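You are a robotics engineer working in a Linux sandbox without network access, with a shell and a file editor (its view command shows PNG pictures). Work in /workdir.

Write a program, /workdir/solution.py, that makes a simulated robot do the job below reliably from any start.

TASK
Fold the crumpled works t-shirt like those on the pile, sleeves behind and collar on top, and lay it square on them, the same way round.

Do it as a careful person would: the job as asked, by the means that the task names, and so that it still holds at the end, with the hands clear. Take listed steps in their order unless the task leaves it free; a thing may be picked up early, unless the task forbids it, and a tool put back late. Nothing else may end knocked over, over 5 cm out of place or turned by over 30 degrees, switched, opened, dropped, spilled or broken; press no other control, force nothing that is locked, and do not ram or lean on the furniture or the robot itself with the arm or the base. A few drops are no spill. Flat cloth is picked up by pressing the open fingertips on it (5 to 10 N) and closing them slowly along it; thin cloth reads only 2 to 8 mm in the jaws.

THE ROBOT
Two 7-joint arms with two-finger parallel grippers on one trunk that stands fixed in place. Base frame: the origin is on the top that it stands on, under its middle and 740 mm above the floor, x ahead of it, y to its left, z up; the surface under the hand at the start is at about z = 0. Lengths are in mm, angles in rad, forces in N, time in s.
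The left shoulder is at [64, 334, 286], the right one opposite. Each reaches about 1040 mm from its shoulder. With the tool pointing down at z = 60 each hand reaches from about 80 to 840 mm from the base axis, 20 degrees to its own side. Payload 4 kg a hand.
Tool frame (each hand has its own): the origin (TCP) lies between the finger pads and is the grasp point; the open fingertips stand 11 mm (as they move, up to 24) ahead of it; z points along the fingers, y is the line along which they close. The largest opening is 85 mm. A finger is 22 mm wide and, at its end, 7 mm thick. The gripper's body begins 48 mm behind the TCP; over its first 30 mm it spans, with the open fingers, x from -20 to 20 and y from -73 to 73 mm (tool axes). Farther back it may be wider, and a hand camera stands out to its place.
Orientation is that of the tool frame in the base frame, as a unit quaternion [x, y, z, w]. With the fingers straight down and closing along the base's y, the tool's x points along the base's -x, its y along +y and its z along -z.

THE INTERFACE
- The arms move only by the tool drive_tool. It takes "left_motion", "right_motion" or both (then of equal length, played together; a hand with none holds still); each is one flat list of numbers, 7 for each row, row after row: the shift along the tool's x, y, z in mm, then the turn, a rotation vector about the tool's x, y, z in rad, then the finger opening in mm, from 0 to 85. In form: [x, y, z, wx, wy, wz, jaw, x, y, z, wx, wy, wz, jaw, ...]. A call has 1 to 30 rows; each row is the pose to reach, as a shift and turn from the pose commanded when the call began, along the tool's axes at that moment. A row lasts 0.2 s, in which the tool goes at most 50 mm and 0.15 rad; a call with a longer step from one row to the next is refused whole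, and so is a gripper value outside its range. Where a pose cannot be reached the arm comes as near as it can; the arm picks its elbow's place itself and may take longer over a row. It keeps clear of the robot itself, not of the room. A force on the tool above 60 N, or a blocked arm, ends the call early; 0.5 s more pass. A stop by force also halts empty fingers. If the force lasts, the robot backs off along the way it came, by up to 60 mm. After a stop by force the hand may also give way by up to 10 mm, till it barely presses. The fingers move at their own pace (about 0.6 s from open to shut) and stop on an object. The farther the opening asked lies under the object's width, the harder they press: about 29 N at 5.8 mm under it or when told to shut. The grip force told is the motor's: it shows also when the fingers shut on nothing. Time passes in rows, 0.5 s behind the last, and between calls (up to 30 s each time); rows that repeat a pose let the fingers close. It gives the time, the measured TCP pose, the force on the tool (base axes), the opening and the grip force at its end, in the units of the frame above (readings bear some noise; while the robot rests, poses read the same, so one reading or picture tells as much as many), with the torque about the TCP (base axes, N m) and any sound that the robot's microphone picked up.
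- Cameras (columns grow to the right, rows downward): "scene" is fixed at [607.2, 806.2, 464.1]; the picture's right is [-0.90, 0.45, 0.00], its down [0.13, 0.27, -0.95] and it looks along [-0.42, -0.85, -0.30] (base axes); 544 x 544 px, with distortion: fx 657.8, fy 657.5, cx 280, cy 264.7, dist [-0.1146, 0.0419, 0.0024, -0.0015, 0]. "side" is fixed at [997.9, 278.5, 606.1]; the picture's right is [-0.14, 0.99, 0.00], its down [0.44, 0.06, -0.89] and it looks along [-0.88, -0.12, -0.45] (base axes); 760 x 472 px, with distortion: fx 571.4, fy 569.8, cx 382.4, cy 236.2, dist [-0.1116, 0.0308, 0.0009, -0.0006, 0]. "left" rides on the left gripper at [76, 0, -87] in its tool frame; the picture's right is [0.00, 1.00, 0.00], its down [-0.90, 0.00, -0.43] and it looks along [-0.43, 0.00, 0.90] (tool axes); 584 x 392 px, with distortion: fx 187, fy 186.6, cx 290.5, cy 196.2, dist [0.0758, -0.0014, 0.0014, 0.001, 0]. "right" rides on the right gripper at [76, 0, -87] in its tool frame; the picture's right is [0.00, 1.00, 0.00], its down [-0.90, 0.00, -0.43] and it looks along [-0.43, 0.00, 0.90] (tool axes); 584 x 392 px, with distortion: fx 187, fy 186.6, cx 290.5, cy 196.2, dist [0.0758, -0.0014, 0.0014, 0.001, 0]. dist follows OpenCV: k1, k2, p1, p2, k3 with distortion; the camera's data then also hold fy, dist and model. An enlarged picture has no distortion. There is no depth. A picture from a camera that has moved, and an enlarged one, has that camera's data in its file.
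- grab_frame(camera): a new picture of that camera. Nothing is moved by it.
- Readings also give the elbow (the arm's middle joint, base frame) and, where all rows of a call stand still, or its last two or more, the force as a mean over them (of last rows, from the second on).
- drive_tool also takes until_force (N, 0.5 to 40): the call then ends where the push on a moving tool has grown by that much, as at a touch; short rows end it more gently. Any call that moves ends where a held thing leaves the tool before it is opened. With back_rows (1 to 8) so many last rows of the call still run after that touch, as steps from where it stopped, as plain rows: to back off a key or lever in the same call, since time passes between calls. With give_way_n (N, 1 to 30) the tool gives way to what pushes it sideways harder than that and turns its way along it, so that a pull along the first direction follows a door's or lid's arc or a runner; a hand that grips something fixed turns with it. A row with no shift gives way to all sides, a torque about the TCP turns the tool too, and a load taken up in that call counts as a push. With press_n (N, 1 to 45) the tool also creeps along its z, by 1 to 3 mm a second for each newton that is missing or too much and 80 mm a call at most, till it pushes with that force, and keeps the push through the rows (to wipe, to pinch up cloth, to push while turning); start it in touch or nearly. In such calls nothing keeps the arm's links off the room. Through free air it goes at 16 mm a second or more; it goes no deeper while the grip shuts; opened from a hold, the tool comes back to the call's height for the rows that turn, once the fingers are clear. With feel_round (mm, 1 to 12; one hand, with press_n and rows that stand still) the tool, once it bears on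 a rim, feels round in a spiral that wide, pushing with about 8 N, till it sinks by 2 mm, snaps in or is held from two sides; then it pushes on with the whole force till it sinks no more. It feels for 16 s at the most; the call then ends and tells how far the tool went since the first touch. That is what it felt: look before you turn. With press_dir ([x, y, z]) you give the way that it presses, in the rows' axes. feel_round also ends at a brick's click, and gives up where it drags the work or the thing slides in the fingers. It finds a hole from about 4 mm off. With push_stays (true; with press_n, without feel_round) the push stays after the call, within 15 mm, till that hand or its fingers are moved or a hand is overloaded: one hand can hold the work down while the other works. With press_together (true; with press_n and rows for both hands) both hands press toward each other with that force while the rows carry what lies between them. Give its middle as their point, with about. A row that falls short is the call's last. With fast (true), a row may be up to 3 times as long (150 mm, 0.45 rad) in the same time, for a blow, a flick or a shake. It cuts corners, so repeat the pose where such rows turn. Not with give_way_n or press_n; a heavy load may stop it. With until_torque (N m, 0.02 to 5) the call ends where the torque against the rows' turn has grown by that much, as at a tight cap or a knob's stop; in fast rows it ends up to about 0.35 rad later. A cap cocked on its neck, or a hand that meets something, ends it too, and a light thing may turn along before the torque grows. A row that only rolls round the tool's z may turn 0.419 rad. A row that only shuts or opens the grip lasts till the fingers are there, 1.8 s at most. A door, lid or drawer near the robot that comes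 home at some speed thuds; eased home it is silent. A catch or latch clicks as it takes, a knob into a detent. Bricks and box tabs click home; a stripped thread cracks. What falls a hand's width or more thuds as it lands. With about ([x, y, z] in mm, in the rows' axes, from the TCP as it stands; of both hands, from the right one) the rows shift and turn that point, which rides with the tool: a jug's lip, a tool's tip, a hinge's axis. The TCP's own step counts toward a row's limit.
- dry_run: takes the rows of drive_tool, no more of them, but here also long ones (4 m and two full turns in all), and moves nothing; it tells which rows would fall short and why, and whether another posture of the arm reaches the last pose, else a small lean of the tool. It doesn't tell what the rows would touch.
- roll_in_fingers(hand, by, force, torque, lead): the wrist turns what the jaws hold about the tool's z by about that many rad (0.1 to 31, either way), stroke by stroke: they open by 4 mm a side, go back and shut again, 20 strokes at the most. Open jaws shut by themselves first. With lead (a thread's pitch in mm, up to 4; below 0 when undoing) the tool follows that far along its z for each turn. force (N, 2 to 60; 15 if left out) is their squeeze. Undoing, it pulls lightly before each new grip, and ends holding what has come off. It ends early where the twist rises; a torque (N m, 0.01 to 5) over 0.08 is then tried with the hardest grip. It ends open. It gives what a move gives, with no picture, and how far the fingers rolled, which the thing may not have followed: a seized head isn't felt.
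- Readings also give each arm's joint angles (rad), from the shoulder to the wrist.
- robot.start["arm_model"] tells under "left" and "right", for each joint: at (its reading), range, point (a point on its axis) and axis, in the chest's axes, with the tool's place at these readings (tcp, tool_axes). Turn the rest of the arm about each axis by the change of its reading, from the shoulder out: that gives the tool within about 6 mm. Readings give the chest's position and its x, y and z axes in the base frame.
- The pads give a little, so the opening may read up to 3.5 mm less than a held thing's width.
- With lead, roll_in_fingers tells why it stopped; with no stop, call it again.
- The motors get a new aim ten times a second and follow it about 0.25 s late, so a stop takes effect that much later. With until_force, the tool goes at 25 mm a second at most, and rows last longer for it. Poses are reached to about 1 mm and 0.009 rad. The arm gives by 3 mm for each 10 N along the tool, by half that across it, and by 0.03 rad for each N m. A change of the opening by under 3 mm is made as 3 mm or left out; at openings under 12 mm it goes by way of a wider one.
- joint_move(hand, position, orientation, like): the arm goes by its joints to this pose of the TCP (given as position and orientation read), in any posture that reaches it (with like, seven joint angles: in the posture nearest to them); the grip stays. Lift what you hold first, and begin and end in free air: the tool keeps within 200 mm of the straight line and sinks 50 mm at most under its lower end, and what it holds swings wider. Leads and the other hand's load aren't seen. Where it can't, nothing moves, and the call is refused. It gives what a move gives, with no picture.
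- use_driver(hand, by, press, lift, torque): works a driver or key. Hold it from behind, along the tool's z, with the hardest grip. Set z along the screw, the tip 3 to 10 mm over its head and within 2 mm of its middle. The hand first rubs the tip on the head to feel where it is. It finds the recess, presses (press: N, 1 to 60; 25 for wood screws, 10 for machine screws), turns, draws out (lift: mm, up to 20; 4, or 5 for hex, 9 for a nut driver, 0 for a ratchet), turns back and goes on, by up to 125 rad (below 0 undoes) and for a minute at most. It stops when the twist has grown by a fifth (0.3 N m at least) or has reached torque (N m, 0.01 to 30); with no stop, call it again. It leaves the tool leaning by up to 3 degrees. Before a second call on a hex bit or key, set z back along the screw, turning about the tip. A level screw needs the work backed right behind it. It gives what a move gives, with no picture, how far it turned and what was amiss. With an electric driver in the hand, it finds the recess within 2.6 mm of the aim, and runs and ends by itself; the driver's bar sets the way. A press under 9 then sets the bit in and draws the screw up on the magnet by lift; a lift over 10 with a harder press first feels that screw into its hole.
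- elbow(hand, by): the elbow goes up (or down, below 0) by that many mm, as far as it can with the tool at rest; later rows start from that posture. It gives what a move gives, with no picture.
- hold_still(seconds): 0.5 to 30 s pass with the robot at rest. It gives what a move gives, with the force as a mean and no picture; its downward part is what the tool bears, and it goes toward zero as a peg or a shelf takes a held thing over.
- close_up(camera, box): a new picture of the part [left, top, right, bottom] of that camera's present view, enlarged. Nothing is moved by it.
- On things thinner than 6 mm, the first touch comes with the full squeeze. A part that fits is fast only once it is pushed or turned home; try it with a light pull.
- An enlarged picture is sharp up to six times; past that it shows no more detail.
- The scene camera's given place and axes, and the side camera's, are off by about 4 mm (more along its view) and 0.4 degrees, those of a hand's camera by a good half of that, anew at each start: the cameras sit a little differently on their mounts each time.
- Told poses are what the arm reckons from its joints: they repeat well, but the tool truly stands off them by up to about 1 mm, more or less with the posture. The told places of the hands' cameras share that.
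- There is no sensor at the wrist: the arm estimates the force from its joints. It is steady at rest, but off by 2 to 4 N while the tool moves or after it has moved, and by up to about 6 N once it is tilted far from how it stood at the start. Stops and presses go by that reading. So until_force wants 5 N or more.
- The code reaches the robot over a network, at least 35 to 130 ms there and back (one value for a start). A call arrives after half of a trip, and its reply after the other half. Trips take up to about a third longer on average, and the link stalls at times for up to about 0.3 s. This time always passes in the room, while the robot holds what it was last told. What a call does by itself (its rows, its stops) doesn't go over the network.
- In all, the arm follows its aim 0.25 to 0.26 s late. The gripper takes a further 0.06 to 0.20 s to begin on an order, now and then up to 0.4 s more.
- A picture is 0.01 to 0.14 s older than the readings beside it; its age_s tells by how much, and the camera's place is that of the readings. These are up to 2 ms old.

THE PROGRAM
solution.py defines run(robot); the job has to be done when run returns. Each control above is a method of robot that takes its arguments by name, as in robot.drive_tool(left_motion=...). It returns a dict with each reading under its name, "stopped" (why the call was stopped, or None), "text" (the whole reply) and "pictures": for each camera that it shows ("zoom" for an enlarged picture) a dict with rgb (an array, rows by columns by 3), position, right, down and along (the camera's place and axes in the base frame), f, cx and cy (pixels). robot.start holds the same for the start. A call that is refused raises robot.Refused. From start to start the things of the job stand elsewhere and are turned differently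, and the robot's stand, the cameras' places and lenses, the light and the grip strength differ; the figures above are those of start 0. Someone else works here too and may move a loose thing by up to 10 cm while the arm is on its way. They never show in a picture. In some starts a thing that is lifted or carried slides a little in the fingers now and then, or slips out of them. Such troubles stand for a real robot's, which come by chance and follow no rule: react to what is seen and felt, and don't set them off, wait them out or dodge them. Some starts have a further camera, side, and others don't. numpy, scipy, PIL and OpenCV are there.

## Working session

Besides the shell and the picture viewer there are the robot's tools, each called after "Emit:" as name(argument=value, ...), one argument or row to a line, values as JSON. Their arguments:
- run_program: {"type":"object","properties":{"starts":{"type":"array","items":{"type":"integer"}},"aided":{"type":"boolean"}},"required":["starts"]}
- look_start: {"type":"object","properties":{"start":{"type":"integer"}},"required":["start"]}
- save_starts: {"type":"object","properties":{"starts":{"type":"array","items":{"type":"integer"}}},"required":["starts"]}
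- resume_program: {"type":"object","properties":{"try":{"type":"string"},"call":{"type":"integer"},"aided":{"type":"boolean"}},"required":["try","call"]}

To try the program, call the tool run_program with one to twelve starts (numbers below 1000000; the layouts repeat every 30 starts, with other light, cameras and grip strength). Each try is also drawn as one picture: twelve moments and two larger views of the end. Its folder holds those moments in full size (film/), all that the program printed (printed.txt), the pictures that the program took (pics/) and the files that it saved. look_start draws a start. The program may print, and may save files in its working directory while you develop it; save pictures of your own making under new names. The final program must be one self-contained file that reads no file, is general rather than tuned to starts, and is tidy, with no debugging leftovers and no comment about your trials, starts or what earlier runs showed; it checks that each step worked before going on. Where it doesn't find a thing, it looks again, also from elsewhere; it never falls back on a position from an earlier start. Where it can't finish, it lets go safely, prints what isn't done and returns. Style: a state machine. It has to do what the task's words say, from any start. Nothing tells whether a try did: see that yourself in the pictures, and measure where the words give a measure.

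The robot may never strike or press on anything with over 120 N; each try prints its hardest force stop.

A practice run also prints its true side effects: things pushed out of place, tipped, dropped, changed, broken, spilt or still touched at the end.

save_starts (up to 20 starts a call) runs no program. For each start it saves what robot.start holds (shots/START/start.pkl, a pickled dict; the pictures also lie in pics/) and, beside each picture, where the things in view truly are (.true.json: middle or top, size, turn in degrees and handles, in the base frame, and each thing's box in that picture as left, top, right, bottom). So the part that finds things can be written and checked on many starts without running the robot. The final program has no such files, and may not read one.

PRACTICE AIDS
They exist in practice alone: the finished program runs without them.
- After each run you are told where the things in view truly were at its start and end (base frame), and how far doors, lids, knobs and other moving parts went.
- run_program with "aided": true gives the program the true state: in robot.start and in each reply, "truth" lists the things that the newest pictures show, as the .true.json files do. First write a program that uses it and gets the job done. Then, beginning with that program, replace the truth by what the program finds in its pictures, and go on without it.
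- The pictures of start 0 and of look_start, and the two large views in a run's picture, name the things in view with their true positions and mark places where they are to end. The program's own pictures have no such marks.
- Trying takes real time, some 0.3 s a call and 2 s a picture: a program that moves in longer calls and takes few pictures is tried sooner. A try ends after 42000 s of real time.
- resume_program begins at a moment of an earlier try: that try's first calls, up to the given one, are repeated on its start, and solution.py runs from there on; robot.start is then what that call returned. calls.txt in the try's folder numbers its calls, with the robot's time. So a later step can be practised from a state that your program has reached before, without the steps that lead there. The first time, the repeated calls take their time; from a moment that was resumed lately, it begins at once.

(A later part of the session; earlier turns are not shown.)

```bash
cd /workdir; sed -n 330,650p prog/c_job.py
```

```text
                for angle in SIDE[hand] * vec(*angles):
                    body.swing(hand, pose(at_height(self.arms[hand].shoulder + 370 * heading(angle), 540), angle, 0.3 * heading(angle)))
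                    views.append(body.view(hand))
            self.pile = Pile.search(views)
            if self.pile:
                break
        else:
            self.undone.append("no pile was found")
            return self.finish
        self.look_at_pile(either_way=True)
        site = self.pile.site
        hand = self.nearest_hand(site.origin)
        wish = self.upright(hand, site.at(0, 0, 100), site.u)
        body.move({hand: [wish + pose(200 * UP, 0), wish]}, jaw=0)
        if body.feel({hand: [wish - pose(90 * UP, 0)]}, 6):
            self.pile.top = body.tip(hand)[2]
        body.move({hand: [wish + pose(200 * UP, 0)]}, jaw=85)
        view = self.look_at_pile()
        self.bench, self.logo, self.home = Bench(view, self.pile), Logo(view, self.pile), self.pile.shifted(0, 0)
        if not self.plan():
            self.undone.append("there is no place for the pile at which both hands reach it")
            return self.finish
        self.first_hand = self.hands_along(self.pile.site.u)[0]
        for hand in HANDS:
            body.swing(hand, self.waiting(hand))
        return self.pick_up

    def pick_up(self):
        """Pinches the lying shirt at a tip of its rim."""
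        body, hand, site = self.body, self.first_hand, self.pile.site
        spot, _ = self.best_spot(lambda points, _: [self.room(points), 360 - points @ AHEAD, *(self.reach(h, points) for h in HANDS)])
        body.move({hand: [self.overhead(hand, spot, site.u)], other(hand): [self.waiting(other(hand))]}, jaw=85)
        chart = Map([body.view(hand), body.view(other(hand)), *self.fixed_views()], Site(LEVEL, 0.0), (-100, 800), (-700, 700), 4.0, 15.0)
        mask = self.loose_cloth(chart)
        ways = map(heading, site.angle + self.first_way + vec(0, 0.5, -0.5, 1.0, -1.0, 1.7, -1.7, 2.5, -2.5))
        tips = [(tip, way) for way in ways for tip, inward in [chart.outmost(mask, way)]
                if self.room(tip + 20 * inward) > 35 and self.reach(hand, tip) > -20]
        if not tips:
            self.first_hand = other(hand)
            raise Mishap("the shirt lies out of reach")
        self.missed_tips += 1
        self.pinch_tip(hand, *tips[(self.missed_tips - 1) % len(tips)])
        self.missed_tips = 0
        return self.take_lowest if self.pile_placed else self.place_pile

    def place_pile(self):
        """With the shirt hung up, checks that the pile is still at home and slides it to where it is worked on."""
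        self.hang_up(*self.body.holding)
        self.look_at_pile()
        if not self.pile_pushed and length(self.pile.site.origin - self.home.site.origin) > 25:
            self.home = self.pile.shifted(0, 0)
            self.plan()
        self.pile_pushed = True
        if not self.push_pile(self.station.site, 24):
            raise Mishap("the pile does not come to its working place")
        self.pile_placed = True
        return self.take_lowest

    def hanging_length(self, holder):
        """Measures with the other hand's camera, held low and level, how far the shirt hangs from this one."""
        body, hand = self.body, other(holder)
        top, arm = body.tip(holder), self.arms[hand]
        ways = map(heading, bearing(top - arm.shoulder - 300 * AHEAD) + vec(0, -0.3, 0.3, -0.6, 0.6, -0.9, 0.9))
        poses = [self.upright(hand, at_height(top - 380 * way, 130), way, 0.9 * way) for way in ways]
        body.move({hand: [self.easiest(hand, [p for p in poses if arm.stance(p)[0][:, 2] @ unit(p[4:]) > 0.6] or poses, 40)]})
        view = body.view(hand)
        _, edge = self.lower_edge(view, Site(top, bearing(top - view.place)), 150)
        return top[2] - edge.min()

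    def take_lowest(self):
        """Hangs the shirt from one hand, trails its lowest tip on the bench and pinches that with the other."""
        body = self.body
        holder, = body.holding
        taker = other(holder)
        self.hang_up(holder)
        hung = min(self.hanging_length(holder), Shirt.DIAGONAL + 50)
        spot, way = self.best_spot(lambda points, way: [
            self.room(points), self.room(points + 130 * way), self.reach(taker, points) + 70,
            self.headroom(holder, points + 390 * way + 500 * UP) + 60, self.headroom(holder, points - 160 * way + self.HANG_HEIGHT * UP) + 60,
            length(points - 160 * way - at_height(self.arms[taker].shoulder, 0)) - 140],
            SIDE[holder] * np.arange(0.9, 2.0, 0.1))
        body.move({taker: [self.waiting(taker)]})
        body.move({holder: [self.facing(holder, spot - 160 * way + (hung + 85) * UP, AHEAD)]}, step=30, rest=2)
        body.move({holder: [self.facing(holder, spot + 390 * way + (hung - 270) * UP, way)]})
        body.raise_elbows()
        self.pinch_tip(taker, spot, -way)
        return self.drop_one_hold if self.rough_hold else self.examine

    def examine(self):
        """Draws the shirt taut before the scene camera; its lower edge tells what the hands hold."""
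        body, scene = self.body, self.body.view("scene")

        def margins(points, way):
            across = np.cross(UP, way)
            marks = [points + v * across + z * UP for v, z in ((-230, 70), (230, 70), (0, 300))]
            sights = [gap(at_height(scene.place, 0), mark * (1, 1, 0), foot, foot + UP) for mark in marks for foot, _ in self.fixtures]
            return [*(self.headroom(hand, points + SIDE[hand] * 370 * across + self.SHOW_HEIGHT * UP) + 50 for hand in HANDS),
                    *map(scene.inside, marks), *(self.pile.off_sight(scene.place, mark) for mark in marks),
                    300 * (np.abs(unit((points - scene.place) * (1, 1, 0)) @ way) - 0.5), 50 + self.room(points) / 5,
                    75 - np.abs(points @ ACROSS) / 8 - 50 * abs(way @ ACROSS), *(sight / 2 for sight in sights)]

        spot, way = self.best_spot(margins, np.arange(-0.8, 0.9, 0.1))
        site, width = Site(spot, bearing(way)), self.between_hands()
        tops = self.holds(site, 0, self.SHOW_HEIGHT, {hand: SIDE[hand] * width / 2 for hand in HANDS})
        body.move({hand: [self.raised(hand, 250), top] for hand, top in tops.items()})
        body.raise_elbows()
        self.span = self.stretch(Shirt.DIAGONAL + 70) - 15
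        v, edge = self.lower_edge(body.view("scene"), site, 380)
        drops = self.SHOW_HEIGHT - edge
        low = drops > drops.max() - 45
        ends = dict(zip(HANDS, v[low][[-1, 0]]))
        rises = {hand: drops.max() - np.interp(end + 50 * SIDE[hand], v, drops) for hand, end in ends.items()}
        gentle, steep = sorted(HANDS, key=rises.get)
        if self.span > Shirt.SPAN - 90 and rises[gentle] > 250 and np.ptp(v[low]) > 370:
            self.drop = np.median(drops[low])
            return self.spread
        if self.span > Shirt.SPAN - 50 and rises[gentle] < 120 and rises[steep] > 145:
            self.drop, self.lobe_place, self.hem_hand = drops.max(), ends[steep] - 35 * SIDE[steep], steep
            return self.take_sleeve
        return self.drop_one_hold

    def drop_one_hold(self):
        """Lets the shirt swing down from one hand, to start over from the other."""
        body = self.body
        self.poor_holds += 1
        hand = body.holding[0 if self.rough_hold or self.span < Shirt.SPAN - 50 else self.poor_holds % 2]
        self.rough_hold = False
        spot, _ = self.best_spot(lambda points, _: [self.room(points) - 40, *(self.headroom(h, points + self.SHOW_HEIGHT * UP) for h in HANDS)])
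        body.move(self.ways_of([self.holds(Site(spot, 0.0), 0, self.SHOW_HEIGHT, {hand: SIDE[hand] * 240, other(hand): -SIDE[hand] * 30})]))
        body.let_go([hand])
        return self.take_lowest

    def take_sleeve(self):
        """With the diagonal held, trails the free sleeve on the bench; the hand that has the hem changes to it."""
        body, hem_hand, sleeve_hand = self.body, self.hem_hand, other(self.hem_hand)
        places = {hand: SIDE[hand] * self.span / 2 - self.lobe_place for hand in HANDS}
        stops = [(55, self.drop + 30), (-90, self.drop - 55), (-160, self.drop - 130)]
        spot, way = self.best_spot(lambda points, way: [
            self.room(points + 30 * way), self.room(points - 120 * way), self.reach(hem_hand, points) + 40,
            self.bench.inside(points - 160 * way + places[sleeve_hand] * np.cross(UP, way)) + 230,
            *(self.headroom(hand, points + u * way + v * np.cross(UP, way) + z * UP) + 100 for hand, v in places.items() for u, z in stops)],
            np.arange(-0.2, 0.21, 0.1))
        site = Site(spot, bearing(way))
        ways = self.ways_of([self.holds(site, u, z, places) for u, z in stops])
        body.move({hand: way[:1] for hand, way in ways.items()}, step=32)
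        ways[hem_hand] += self.holds(site, -175, 70, {hem_hand: places[hem_hand] - 50 * SIDE[hem_hand]}).values()
        ways[sleeve_hand] += self.holds(site, -160, self.drop - 150, {sleeve_hand: places[sleeve_hand] - 100 * SIDE[sleeve_hand]}).values()
        body.move({hand: way[1:] for hand, way in ways.items()}, step=32)
        body.let_go([hem_hand])
        body.move({hem_hand: [body.offset(hem_hand, 120 * UP)]})
        self.pinch_tip(hem_hand, spot + 25 * way, unit(way + 0.45 * SIDE[hem_hand] * site.v))
        return self.examine

    def spread(self):
        """Lays the shirt over the pile by its sleeves."""
        body, ways = self.body, self.spread_ways(self.pile.site.shifted(*self.hem_at), self.span, self.drop)
        body.move({hand: way[:1] for hand, way in ways.items()}, rest=2)
        body.raise_elbows()
        body.move({hand: way[1:] for hand, way in ways.items()}, step=40)
        body.let_go(HANDS)
        return self.fold_across

    def find_seams(self, views, site):
        """The places on the side seams, under the armpits, where the cross fold ends."""
        chart = Map(views, site, (-380, 380), (0, 560))
        shirt, v, seams = chart.largest(chart.cloth, 100000), chart.v[:, 0], []
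        if shirt is None:
            raise Mishap("the shirt does not lie open")
        for side in (-1, 1):
            outward = side * chart.u
            edge = np.where(~shirt & (outward > 100), outward, 380).min(1)
            waist = np.median(edge[np.abs(v - 260) < 30])
            by_top = np.median(np.where(shirt, chart.v, 0).max(0)[np.abs(outward[0] - 170) < 40]) - Shirt.TOP_TO_FOLD
            by_pit = min(v[(v > 270) & (edge > waist + 45)], default=0) - Shirt.PIT_TO_FOLD
            fold = by_pit if abs(by_pit - by_top) < 55 else by_top
            if fold < 150 or not self.pile.width / 2 + 22 < waist < 310:
                raise Mishap("the shirt does not lie open")
            seams.append(site.at(side * (np.median(edge[np.abs(v - fold) < 20]) - 14), fold))
        return seams

    def fold_across(self):
        """Lifts the shirt by its side seams and lays it down with its lower part underneath."""
        body, site, fold = self.body, self.pile.site.shifted(*self.hem_at), self.pile.site.shifted(*self.fold_at)
        hands = self.hands_along(site.u)
        for _ in range(3):
            body.move({hand: [body.offset(hand, 70 * UP - 110 * site.v), self.upright(hand, site.at(u, 200, 290), site.v)]
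                       for hand, u in zip(hands, (-230, 150))}, jaw=85)
            body.raise_elbows()
            seams = self.find_seams([body.view(hand) for hand in hands], site)
            if body.pinch({hand: self.upright(hand, seam, site.v) for hand, seam in zip(hands, seams)}, 50):
                break
        else:
            raise Mishap("the fingers got no hold of the side seams")
        ways = self.half_fold_ways(fold, min(length(seams[0] - seams[1]), 400))
        body.move({hand: [body.offset(hand, 280 * UP), way[0]] for hand, way in ways.items()})
        ways = self.half_fold_ways(fold, self.stretch(2 * Shirt.HALF_BODY + 5))
        body.move({hand: way[1:] for hand, way in ways.items()})
        body.let_go(HANDS, 40)
        return self.fold_sides

    def find_side_fold(self, view, site):
        """Checks the halved shirt; gives the place where its side fold meets the cross fold."""
        hands = self.hands_along(site.u)
        middle = self.logo.find(view, site.shifted(0, self.pile.long / 2 - 20), self.pile.surface)
        if middle is None:
            self.first_hand, self.first_way = hands[1], PI
            raise Mishap("the shirt does not lie front up")
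        u, v = site.of(middle.origin)
        u -= self.pile.width / 2
        chart = Map([view], site, (u - 12, u + 12), (-90, 200), height=self.pile.surface)
        fold = chart.v[chart.largest(chart.cloth)].min() if chart.cloth.any() else v
        if abs(v - fold + 10 - self.pile.long / 2) > 26 and self.body.reading["time"] < self.REFOLD_UNTIL:
            self.first_hand, self.first_way = hands[0], PI
            raise Mishap("the cross fold lies at the wrong place")
        return u, fold

    def fold_sides(self):
        """Lifts the halved shirt by a side fold and lays it on the pile with both sides and sleeves behind."""
        body, site, hands = self.body, self.pile.site.shifted(*self.fold_at), self.side_hands
        for _ in range(3):
            u, fold = self.find_side_fold(self.look_down(hands[1], site.at(-50, 150), site.u), site)
            spots = {hand: self.side_hold(site, u, fold + along) for hand, along in zip(hands, Shirt.SIDE_HOLDS)}
            body.move({hand: [spot + pose(250 * UP, 0)] for hand, spot in spots.items()})
            if body.pinch(spots, 50):
                break
        else:
            raise Mishap("the fingers got no hold of the side fold")
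        ways = self.side_fold_ways(self.pile, hands)
        body.move({hand: [body.offset(hand, 300 * UP), way[0]] for hand, way in ways.items()}, rest=3)
        body.move({hand: way[1:] for hand, way in ways.items()}, step=30)
        body.let_go(HANDS, 28)
        body.move({hand: [body.offset(hand, -50 * body.tool(hand)[1][:, 2])] for hand in HANDS}, step=25)
        return self.inspect

    def flaws(self, view):
        """What a view from above shows to be wrong with the folded shirt."""
        site, height = self.pile.site, self.pile.top + 28
        middle = self.logo.find(view, site, height)
        if middle is None:
            return ["the shirt's front does not show on the pile"]
        chart = Map([view], site, (-240, 240), (-280, 280), height=height)
        u, v = middle.of(chart.points)
        plain = (np.abs(u) < 108) & (v > -150) & (v < 128) & ~((v > -85) & (v < 55))
        cloth = chart.largest(ndimage.binary_opening(chart.cloth, iterations=2))
        checks = {"the shirt lies askew on the pile": np.abs(site.of(middle.origin)).max() > 28 or abs(middle.angle - site.angle) > 0.16,
                  "the shirt sticks out over the pile": cloth is not None and self.pile.outside(chart.points[cloth]).max() > 28,
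                  "the folded shirt is creased": chart.creases(plain) > 0.12}
        return [flaw for flaw, found in checks.items() if found]

    def inspect(self):
        """Compares the folded shirt with the pile under it."""
        site = self.pile.site
        flaws = self.flaws(self.look_down(self.side_hands[1], site.origin, site.v))
        if flaws and self.body.reading["time"] < self.REFOLD_UNTIL:
            print("To be folded again:", "; ".join(flaws))
            return self.lift_off
        self.undone = flaws
        return self.return_pile

    def lift_off(self):
        """Takes a badly folded shirt off the pile by a shoulder."""
        site = self.pile.site
        hand, idle = self.hands_along(site.u)
        self.body.move({idle: [self.waiting(idle)]})
        for v in (100, 60, 20):
            spot = self.facing(hand, site.at(25 - self.pile.width / 2, v, self.pile.top + 10), -site.u)
            self.body.move({hand: [spot + pose(200 * UP, 0)]})
            if self.body.pinch({hand: spot}, 55):
                self.rough_hold = True
                return self.take_lowest
        self.undone = ["the shirt lies on the pile, but is not folded neatly"]
        return self.return_pile

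    def recover(self):
        """Goes on from one hand that still has the shirt, or else from the shirt as it lies."""
        body = self.body
        if self.home is None:
            return self.survey
        body.holding = [hand for hand in body.holding if body.has_cloth(hand)][-1:]
        free = [hand for hand in HANDS if hand not in body.holding]
        body.let_go(free)
        body.move({hand: [self.raised(hand, 250)] for hand in free})
        if not body.holding:
            return self.pick_up
        return self.take_lowest if self.pile_placed else self.place_pile

    def give_up(self):
        """Puts the shirt down on the bench."""
        body = self.body
        if body.holding:
            spot, _ = self.best_spot(lambda points, _: [self.room(points)])
            body.let_go(body.holding[1:] or [other(body.holding[0])])
            hand, = body.holding
            body.move({other(hand): [self.waiting(other(hand))], hand: [self.facing(hand, spot + 600 * UP, AHEAD)]})
            body.move({hand: [self.facing(hand, spot + 110 * UP, AHEAD)]})
            body.let_go([hand])
        return self.return_pile if self.home else self.finish

    def return_pile(self):
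        """Slides the pile back to where it stood."""
        if not self.push_pile(self.home.site, 30):
            self.undone.append("the pile is not back in its place")
        return self.finish

    def finish(self):
        """Opens the hands and lifts them clear."""
        body = self.body
        body.holding = []
        body.move({hand: [self.raised(hand, 330)] for hand in HANDS}, jaw=85)
        return None


def run(robot):
    Job(robot).run()
```

```bash
cd /workdir; cat prog/d_debug.py; cat build.sh mk.sh mf.sh tj.py t4.py ed.py
```

```text
# ---------------- development wrapper ----------------
def run(robot):
    import sys, time, traceback, functools
    mock = type(robot).__name__ == 'Mock'
    if not mock:
        sys.stdout = open('log.txt', 'w', buffering=1)
    np.set_printoptions(precision=2, suppress=True, linewidth=200)
    t0 = time.time(); T = {}; count = [0]
    def absorb(d):
        for t in d.get('truth') or []:
            if t['name'] == 'works t-shirt': T['s'] = t
            elif t['name'].startswith('folded') and t['centre'][2] > 20: T['p'] = t
    class Proxy:
        Refused = robot.Refused; start = robot.start
        def __getattr__(self, name):
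            def call(**kw):
                try: d = getattr(robot, name)(**kw)
                except robot.Refused as e:
                    print('   REFUSED', name, e); raise
                count[0] += 1; absorb(d)
                if name in ('grab_frame', 'close_up'):
                    s = T.get('s'); print(f"   #{count[0]} pic {kw['camera']}", *((s['own_corners'], s['neck'], s.get('lies_open'), s['top_z'], T.get('p', {}).get('centre'), T.get('p', {}).get('yaw')) if s and d.get('truth') else ()))
                    return d
                opts = {k: v for k, v in kw.items() if k in ('press_n', 'until_force', 'hand', 'by')}; n = len(kw.get('left_motion') or kw.get('right_motion') or []) // 7
                line = f"   #{count[0]} {name[:5]} {n} {opts or ''} t={d['time']} real={time.time()-t0:.0f}"
                for h in HANDS:
                    if h + '_motion' in kw or kw.get('hand') == h:
                        p = vec(*d[h + '_position']) + 24 * Rotation.from_quat(d[h + '_orientation']).as_matrix()[:, 2]; q = d[h + '_joint angles']
                        line += f" | {h[0]} {p.round().astype(int).tolist()} w{d[h+'_width']} F{np.round(d[h+'_ft_force']).astype(int).tolist()} q{np.round(q,1).tolist()}"
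                        if name == 'elbow': line += f" elbow {d[h + '_elbow']} ideal {job.arms[h].stance(job.body.pose(h))[1].round()}"
                print(line)
                if d['stopped']: print('      STOP', d['stopped'])
                for l in d['text'].split('\n'):
                    if l and not l.startswith(('time', 'left', 'right', 'chest', 'truth', 'stopped', 'stops so far')): print('      text:', l[:250])
                if DEV['spy'] and not mock and name == 'drive_tool' and job.body.holding and n > 9 and 'until_force' not in kw:
                    self.grab_frame(camera='side' if 'side' in robot.start['pictures'] else 'scene')
                return d
            return call
    def show(x):
        if isinstance(x, Pile): return f'Pile({x.site.origin[:2]},{np.degrees(x.site.angle):.1f},{x.width:.0f}x{x.long:.0f},{x.top:.0f})'
        if isinstance(x, Site): return f'Site({x.origin[:2]},{np.degrees(x.angle):.1f})'
        if isinstance(x, (list, tuple)): return '(' + ', '.join(map(show, x)) + ')'
        if isinstance(x, dict): return '{' + ', '.join(f'{k}: {show(v)}' for k, v in x.items()) + '}'
        if isinstance(x, np.ndarray): return str(x) if x.size < 10 else str(x[::3]) if x.ndim == 1 and x.dtype == int and x.min() > 0 else f'<{x.sum():.0f}>'
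        if isinstance(x, float): return f'{x:.1f}' if abs(x) > 2 else f'{x:.3f}'
        return getattr(x, '__name__', None) or (str(x) if isinstance(x, (str, int, bool, type(None), np.bool_)) else type(x).__name__)
    def spy(cls, name, state=False):
        f = getattr(cls, name)
        @functools.wraps(f)
        def g(*a, **k):
            if state:
                print(f"== {name} t={job.body.reading['time']} span={show(job.span)} drop={job.drop} at={show(job.lobe_place)} holding={job.body.holding} pile={show(job.pile)}")
                if job.body.reading['time'] > DEV['cap'] and name in ('pick_up', 'take_lowest', 'take_sleeve', 'drop_one_hold') or name in DEV['stop'] or name == 'return_pile' and job.body.reading['time'] > DEV['cap'] + 70: raise KeyboardInterrupt
                if mock: robot.mark(name)
            if state and mock: print('  HELD', robot.report())
            r = f(*a, **k)
            if name == 'examine' and 's' in T:
                C = np.array(T['s']['own_corners']); tips = [job.body.tip(h) for h in HANDS]; D = np.array([length(C - p) for p in tips]); held = set(D.argmin(1)) if D.min(1).max() < 110 else set()
                drop = tips[0][2] - C[:, 2]; want = job.drop_one_hold
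                if held == {2, 3} and drop[:2].min() > 400: want = job.spread
                free = 3 if 2 in held else 2
                if held in ({0, 2}, {1, 3}) and drop[free] > 340: want = job.take_sleeve
                print(f'  ORACLE near {D.round()} drop {drop.round()} vision {r.__name__} truth {want.__name__} span={job.span:.0f} drop={job.drop} at={job.lobe_place}'.replace('\n', ''))
                if DEV['oracle'] and want.__name__ != r.__name__ and want.__name__ != 'drop_one_hold':
                    r = want; job.drop = drop[:2].mean() if want.__name__ == 'spread' else drop[free]
                    job.lobe_place = (C[free] - (tips[0] + tips[1]) / 2) @ unit(tips[0] - tips[1])
            if name in ('find_seams', 'find_side_fold', 'flaws') and not mock: print('  TRUTH', T)
            if not state: print(f'  {name}{show(a[1:])} -> {show(r)}')
            return r
        setattr(cls, name, g)
    for name in STATES: spy(Job, name, True)
    for cls, names in ((Job, SPIED), (Body, 'pinch'), (Pile, 'refit'), (Map, 'outmost creases'), (Logo, 'find')):
        for name in names.split(): spy(cls, name)
    job = Job(Proxy()); absorb(robot.start)
    variant = int(robot.start['pictures']['left']['rgb'].astype(int).sum())
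    try:
        prepare(job, variant, robot)
        job.run()
    except KeyboardInterrupt: print('CAPPED')
    except Exception: traceback.print_exc(file=sys.stdout)
    if job.bench: print('bench', job.bench.front, job.bench.back, 'home', show(job.home), 'station', show(job.station), job.hem_at, job.fold_at, job.side_hands)


STATES = 'survey pick_up place_pile lift_off take_lowest examine drop_one_hold take_sleeve spread fold_across fold_sides inspect recover give_up return_pile finish'.split()
SPIED = 'best_spot hanging_length pinch_tip stretch find_seams find_side_fold flaws push_pile plan'
DEV = dict(cap=190, spy=True, stop=(), oracle=False)


def prepare(job, variant, robot):
    if type(robot).__name__ == 'Mock': robot.prepare(job, globals())
#!/bin/bash
cd /workdir/prog; cat a_motion.py b_vision.py c_job.py > final.py; cat final.py d_debug.py > dev.py
#!/bin/bash
# mk.sh CAP "start seed" "start seed" ... : run mocks two at a time
cap=$1; shift; cd /workdir; ./build.sh
printf '%s\n' "$@" | xargs -P2 -I{} bash -c 'set -- {}; SET="DEV[\"cap\"]='$cap';$SET" python3 -u sim/mock.py prog/dev.py $1 $2 aided > /tmp/m$1_$2$TAG.txt 2>&1'
for a in "$@"; do set -- $a; echo "--- $a"; grep -v '^   #\|outmost\|best_spot\|  pinch(\|STOP force' /tmp/m$1_$2$TAG.txt | sed 's/ pile=Pile.*//' | cut -c1-150 | tail -${N:-45}; done
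#!/bin/bash
# mf.sh CAP "start seed pkl" ... : resume mocks from snapshots
cap=$1; shift; cd /workdir; ./build.sh
printf '%s\n' "$@" | xargs -P2 -I{} bash -c 'set -- {}; FROM=$3 TAG=$4 SET="DEV[\"cap\"]='$cap';$SET" python3 -u sim/mock.py prog/dev.py $1 $2 aided > /tmp/m$1_$2$4.txt 2>&1'
for a in "$@"; do set -- $a; echo "--- $a"; grep -v '^   #\|outmost\|  pinch(\|STOP force' /tmp/m$1_$2$4.txt | sed 's/ pile=Pile.*//' | cut -c1-150 | tail -${N:-45}; done
import sys,runpy,numpy as np,sheet
np.set_printoptions(precision=2,suppress=True,linewidth=200)
G=runpy.run_path('prog/final.py'); globals().update({k:v for k,v in G.items() if not k.startswith('__')})
sys.path.insert(0,'sim'); from mock import PILE
class R:
    Refused=Exception
def mkjob(start,station=True):
    r=R(); r.start=sheet.load(start); j=Job(r); x,y,a=PILE[start%30]; j.home=Pile(Site(vec(x,y,0),np.radians(a+1)),278,360,39)
    j.bench=Bench.__new__(Bench); j.bench.site=Site(vec(x,y,0),np.radians(a)); j.bench.front,j.bench.back=-227,523
    j.pile=j.home.shifted(0,0)
    if station and j.plan(): j.pile=j.station
    return j
from tj import *
import time
for s in (7,9,2,0,1,23,26,10,14,16,20,29):
    j=mkjob(s,False); t=time.time(); ok=j.plan()
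    if not ok: print(s,'none',round(time.time()-t,1)); continue
    st=j.station; j.pile=st; hs=st.site.shifted(*j.hem_at); fs=st.site.shifted(*j.fold_at)
    print(s,np.round(j.home.site.of(st.site.origin)),j.hem_at,j.fold_at,j.side_hands[0],'ease',round(j.ease_of(j.spread_ways(hs))),round(j.ease_of(j.half_fold_ways(fs))),round(j.ease_of(j.side_fold_ways(st,j.side_hands))),'N',round(j.ease({h:j.side_hold(fs,-140,a) for h,a in zip(j.side_hands,(7,225))})),'t',round(time.time()-t,1),[j.waiting(h)[:2].round() for h in HANDS])
def sub(f,a,b,n=1):
    s=open(f).read(); assert s.count(a)>=1,(f,a); assert n!=1 or s.count(a)==1,(f,a,s.count(a)); open(f,'w').write(s.replace(a,b))
def block(f,start,end,new):
    s=open(f).read(); i=s.index(start); j=s.index(end,i+1); open(f,'w').write(s[:i]+new+s[j:])
A,B,C,D='prog/a_motion.py','prog/b_vision.py','prog/c_job.py','prog/d_debug.py'
```

```bash
cd /workdir; cat lo1.py; echo ------; cat hf.py; echo ------; cat rv.py; echo -----; cat t2.py; echo ----; cat fin.py; echo; cat st.sh lg.sh; ls runs | tail -30
```

```text
import sys; from an import *
def match(pattern,view,site,height,reach=50):
    best=(0,None)
    for angle in np.arange(-0.24,0.25,0.02):
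        turned=site.shifted(0,0,angle)
        ch=Map([view],turned,(-110-reach,110+reach),(-80-reach,50+reach),height=height)
        sc=cv2.matchTemplate(ch.rgb[...,0].astype('f4'),pattern.astype('f4'),cv2.TM_CCOEFF_NORMED)
        if sc.max()>best[0]:
            r,c=np.unravel_index(sc.argmax(),sc.shape); best=(sc.max(),turned.shifted(2*c-reach,2*r-reach))
    return best
ims=[]
for run,s in [('011',x) for x in (7,9,12)]+[('013',x) for x in (30,31,32,37,38,41,42)]+[('011',0),('011',23)]+[('013',x) for x in (33,34,39,56)]:
    ev=parse(run,s); txt=open(f'runs/{run}_start{s}/log.txt').read()
    def pile_at(state):
        m=re.search('== '+state+r'.*pile=Pile\(\[(.*?)\],(.*?),(\d+)x(\d+),(\d+)',txt); return Pile(Site(vec(*nums(m.group(1)),0),np.radians(float(m.group(2)))),*map(float,m.groups()[2:]))
    p0=pile_at('pick_up'); e=[e for e in ev if e['state']=='survey' and e['cam'] in HANDS][-1]
    pat=Map([rview(e['f'])],p0.site,(-110,110),(-80,50),height=p0.top).rgb[...,0]
    p=pile_at('inspect'); e=[e for e in ev if e['state']=='fold_sides' and e['cam'] in HANDS][0]; v=rview(e['f'])
    sc,st=match(pat,v,p.site.shifted(-115,-20),p.surface,60)
    N=nums([l for l in txt.split('\n') if l.startswith('  pinch({')][-1]); nu,nv=p.site.of(N[:3]); lu,lv=p.site.of(st.origin); tn=p.site.of(e['tr']['neck'])
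    line=f"{run} {s:2d} half sc{sc:.2f} u-pinch {lu-nu:.0f} u-neck {lu-tn[0]:.0f} v-fold {lv-nv+22:.0f} neck-v {tn[1]-lv:.0f} ang {np.degrees(st.angle-p.site.angle):.0f}"
    e=[e for e in ev if e['state']=='inspect' and e['cam'] in HANDS][0]; v=rview(e['f'])
    sc,st=match(pat,v,p.site,p.top+28); lu,lv=p.site.of(st.origin)
    ch=Map([v],p.site,(-220,220),(-260,260),height=p.top+18); m=ch.largest(ndimage.binary_opening(ch.cloth,iterations=2)); out=p.outside(ch.points)[m].max()
    g=np.log(ch.rgb[...,2]+8); bp=cv2.GaussianBlur(g,(0,0),1.2)-cv2.GaussianBlur(g,(0,0),6)
    u,w=st.of(ch.points); reg=(abs(u)<108)&(w>-155)&(w<128)&~((w>-85)&(w<55))
    print(line,f"| final sc{sc:.2f} u{lu:.0f} v{lv:.0f} ang {np.degrees(st.angle-p.site.angle):.0f} out {out:.0f} ext {ch.u[m].min():.0f} {ch.u[m].max():.0f} {ch.v[m].min():.0f} {ch.v[m].max():.0f} crease {100*np.percentile(abs(bp[reg]),99):.1f} {100*np.percentile(-bp[reg],99):.1f}")
    im=np.clip(128+bp*700,0,255).astype('u1'); im=np.dstack([im,im,np.where(reg,im,im//2)])[::-1].copy(); cv2.putText(im,f'{run} {s}',(3,14),0,.5,(0,0,255)); ims.append(im)
mont(ims,cols=6,w=310,h=366)
------
import sys; from an import *
run=sys.argv[1]; ims=[]; ims2=[]
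for d in sorted(glob.glob(f'runs/{run}_start*'),key=lambda d:int(d.split('start')[1])):
    s=int(d.split('start')[1]); ev=parse(run,s); i=[k for k,e in enumerate(ev) if e['state']=='fold_sides' and e['cam'] in HANDS]
    if not i: continue
    site=pilesite(ev,i[-1]); f=lambda q:np.round([*site.of(vec(*q))]).astype(int).tolist()
    L=open(d+'/log.txt').read(); pl=[l for l in L.split('\n') if l.startswith('  pinch({')]
    N=nums(pl[-1]); M=nums(pl[-2]); j=[k for k,e in enumerate(ev) if e['state']=='fold_across' and e['cam'] in HANDS]
    e=ev[i[-1]]; e2=ev[j[-1]]
    print(s,'T-lay H',[f(q) for q in e2['tr']['C'][:2]],'N',f(e2['tr']['neck']),'M',f(M[:3]),f(M[7:10]),'| half: H',[f(q) for q in e['tr']['C'][:2]],'S',[f(q) for q in e['tr']['C'][2:]],'neck',f(e['tr']['neck']),'pinch',f(N[:3]),f(N[7:10]))
    im=ortho(e,site,(-500,280),(-260,240),20.,1.3,f"{s}")
    for p in (N[:3],N[7:10]): u,v=site.of(p); cv2.circle(im,(int((u+500)/1.3),int((240-v)/1.3)),9,(0,255,255),1)
    ims.append(im)
    im=ortho(e2,site,(-400,400),(-260,480),25.,1.6,f"{s}",more=[ev[j[-2]]])
    for p in (M[:3],M[7:10]): u,v=site.of(p); cv2.circle(im,(int((u+400)/1.6),int((480-v)/1.6)),9,(0,255,255),1)
    ims2.append(im)
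mont(ims,cols=3,w=600,h=385); mont(ims2,out='v/b.png',cols=4,w=480,h=444)
------
"""real views from run folders"""
import json,cv2,glob,os,re,numpy as np
from tj import *
class FB:
    jaw={'left':85,'right':85}
    def rods(self): return (np.zeros((0,3)),np.zeros((0,3)),np.zeros(0))
def rpic(f):
    f=f.replace('.png',''); p=json.load(open(f+'.json')); p['rgb']=cv2.imread(f+'.png')[...,::-1].copy(); return p
def rview(f,body=None):
    cam=re.search(r'_(left|right|scene|side|zoom)',os.path.basename(f)).group(1)
    return View(rpic(f),body or FB(),cam)
-----
from tj import *
import inspect,textwrap
src=open('prog/c_job.py').read(); i=src.index('        def margins(points, way):'); code=textwrap.dedent(src[i:src.index('        spot, way = self.best_spot(margins',i)])
out=[]
for s in range(50):
    if PILE[s%30][2]!=45: continue
    self=j=mkjob(s); scene=View(j.body.robot.start['pictures']['scene'],j.body,'scene'); exec(code)
    spot, way = self.best_spot(margins, np.arange(-0.8, 0.9, 0.1)); out.append(f'{s}: {spot[:2].astype(int)} {bearing(way):.1f} m{min(margins(spot,way)):.0f}#{np.argmin(margins(spot,way))}')
print(' | '.join(out))
----
import sys; from an import *
def fin(run,s):
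    L=[l for l in open(f'runs/{run}_start{s}/log.txt') if l.startswith('  TRUTH')]
    if not L: return
    T=ast.literal_eval(L[-1].strip()[6:]); p=T['p']; site=Site(vec(*p['centre']),np.radians(p['yaw'])); f=lambda q:np.round([*site.of(vec(*q)),q[2]]).astype(int).tolist()
    print(s,'centre',f(T['s']['centre']),'corners',[f(q) for q in T['s']['corners']],'own',[f(q) for q in T['s']['own_corners']],'neck',f(T['s']['neck']),'top',T['s']['top_z'])
if __name__=='__main__':
    for s in sys.argv[2:]: fin(sys.argv[1],int(s))

#!/bin/bash
for d in runs/$1_start*; do echo -n "${d##*start}: $(grep -o 'VARIANT.*' $d/log.txt | tr -d ' ' | cut -c8-) "; grep '^== ' $d/log.txt | awk '{printf "%s@%d ", $2, substr($3,3)}' | sed 's/survey@0 //; s/take_//g; s/fold_//g'; grep -o 'real=[0-9]*' $d/log.txt | tail -1; grep -h "Set back\|Not done\|leant\|REFUSED\|CAPPED\|Traceback" $d/log.txt | cut -c1-150 | sed 's/^ */     /'; done
#!/bin/bash
# lg.sh RUN START FROM TO
sed -n "/== $3/,/== $4/p" runs/$1_start$2/log.txt | sed 's/ real=[0-9]*//; s/\.0\([],]\)/\1/g; s/ span=.*//; s/, /,/g' | grep -v "STOP stopped in row .* hand): the force on the tool changed\|TRUTH\| pic \|outmost" | ${Q:-cat} | cut -c1-${W:-200}
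010_start16
010_start20
010_start23
010_start29
010_start7
010_start9
011_start0
011_start1
011_start11
011_start12
011_start13
011_start15
011_start18
011_start2
011_start23
011_start7
011_start8
011_start9
013_start30
013_start31
013_start32
013_start33
013_start34
013_start37
013_start38
013_start39
013_start41
013_start42
013_start53
013_start56
```

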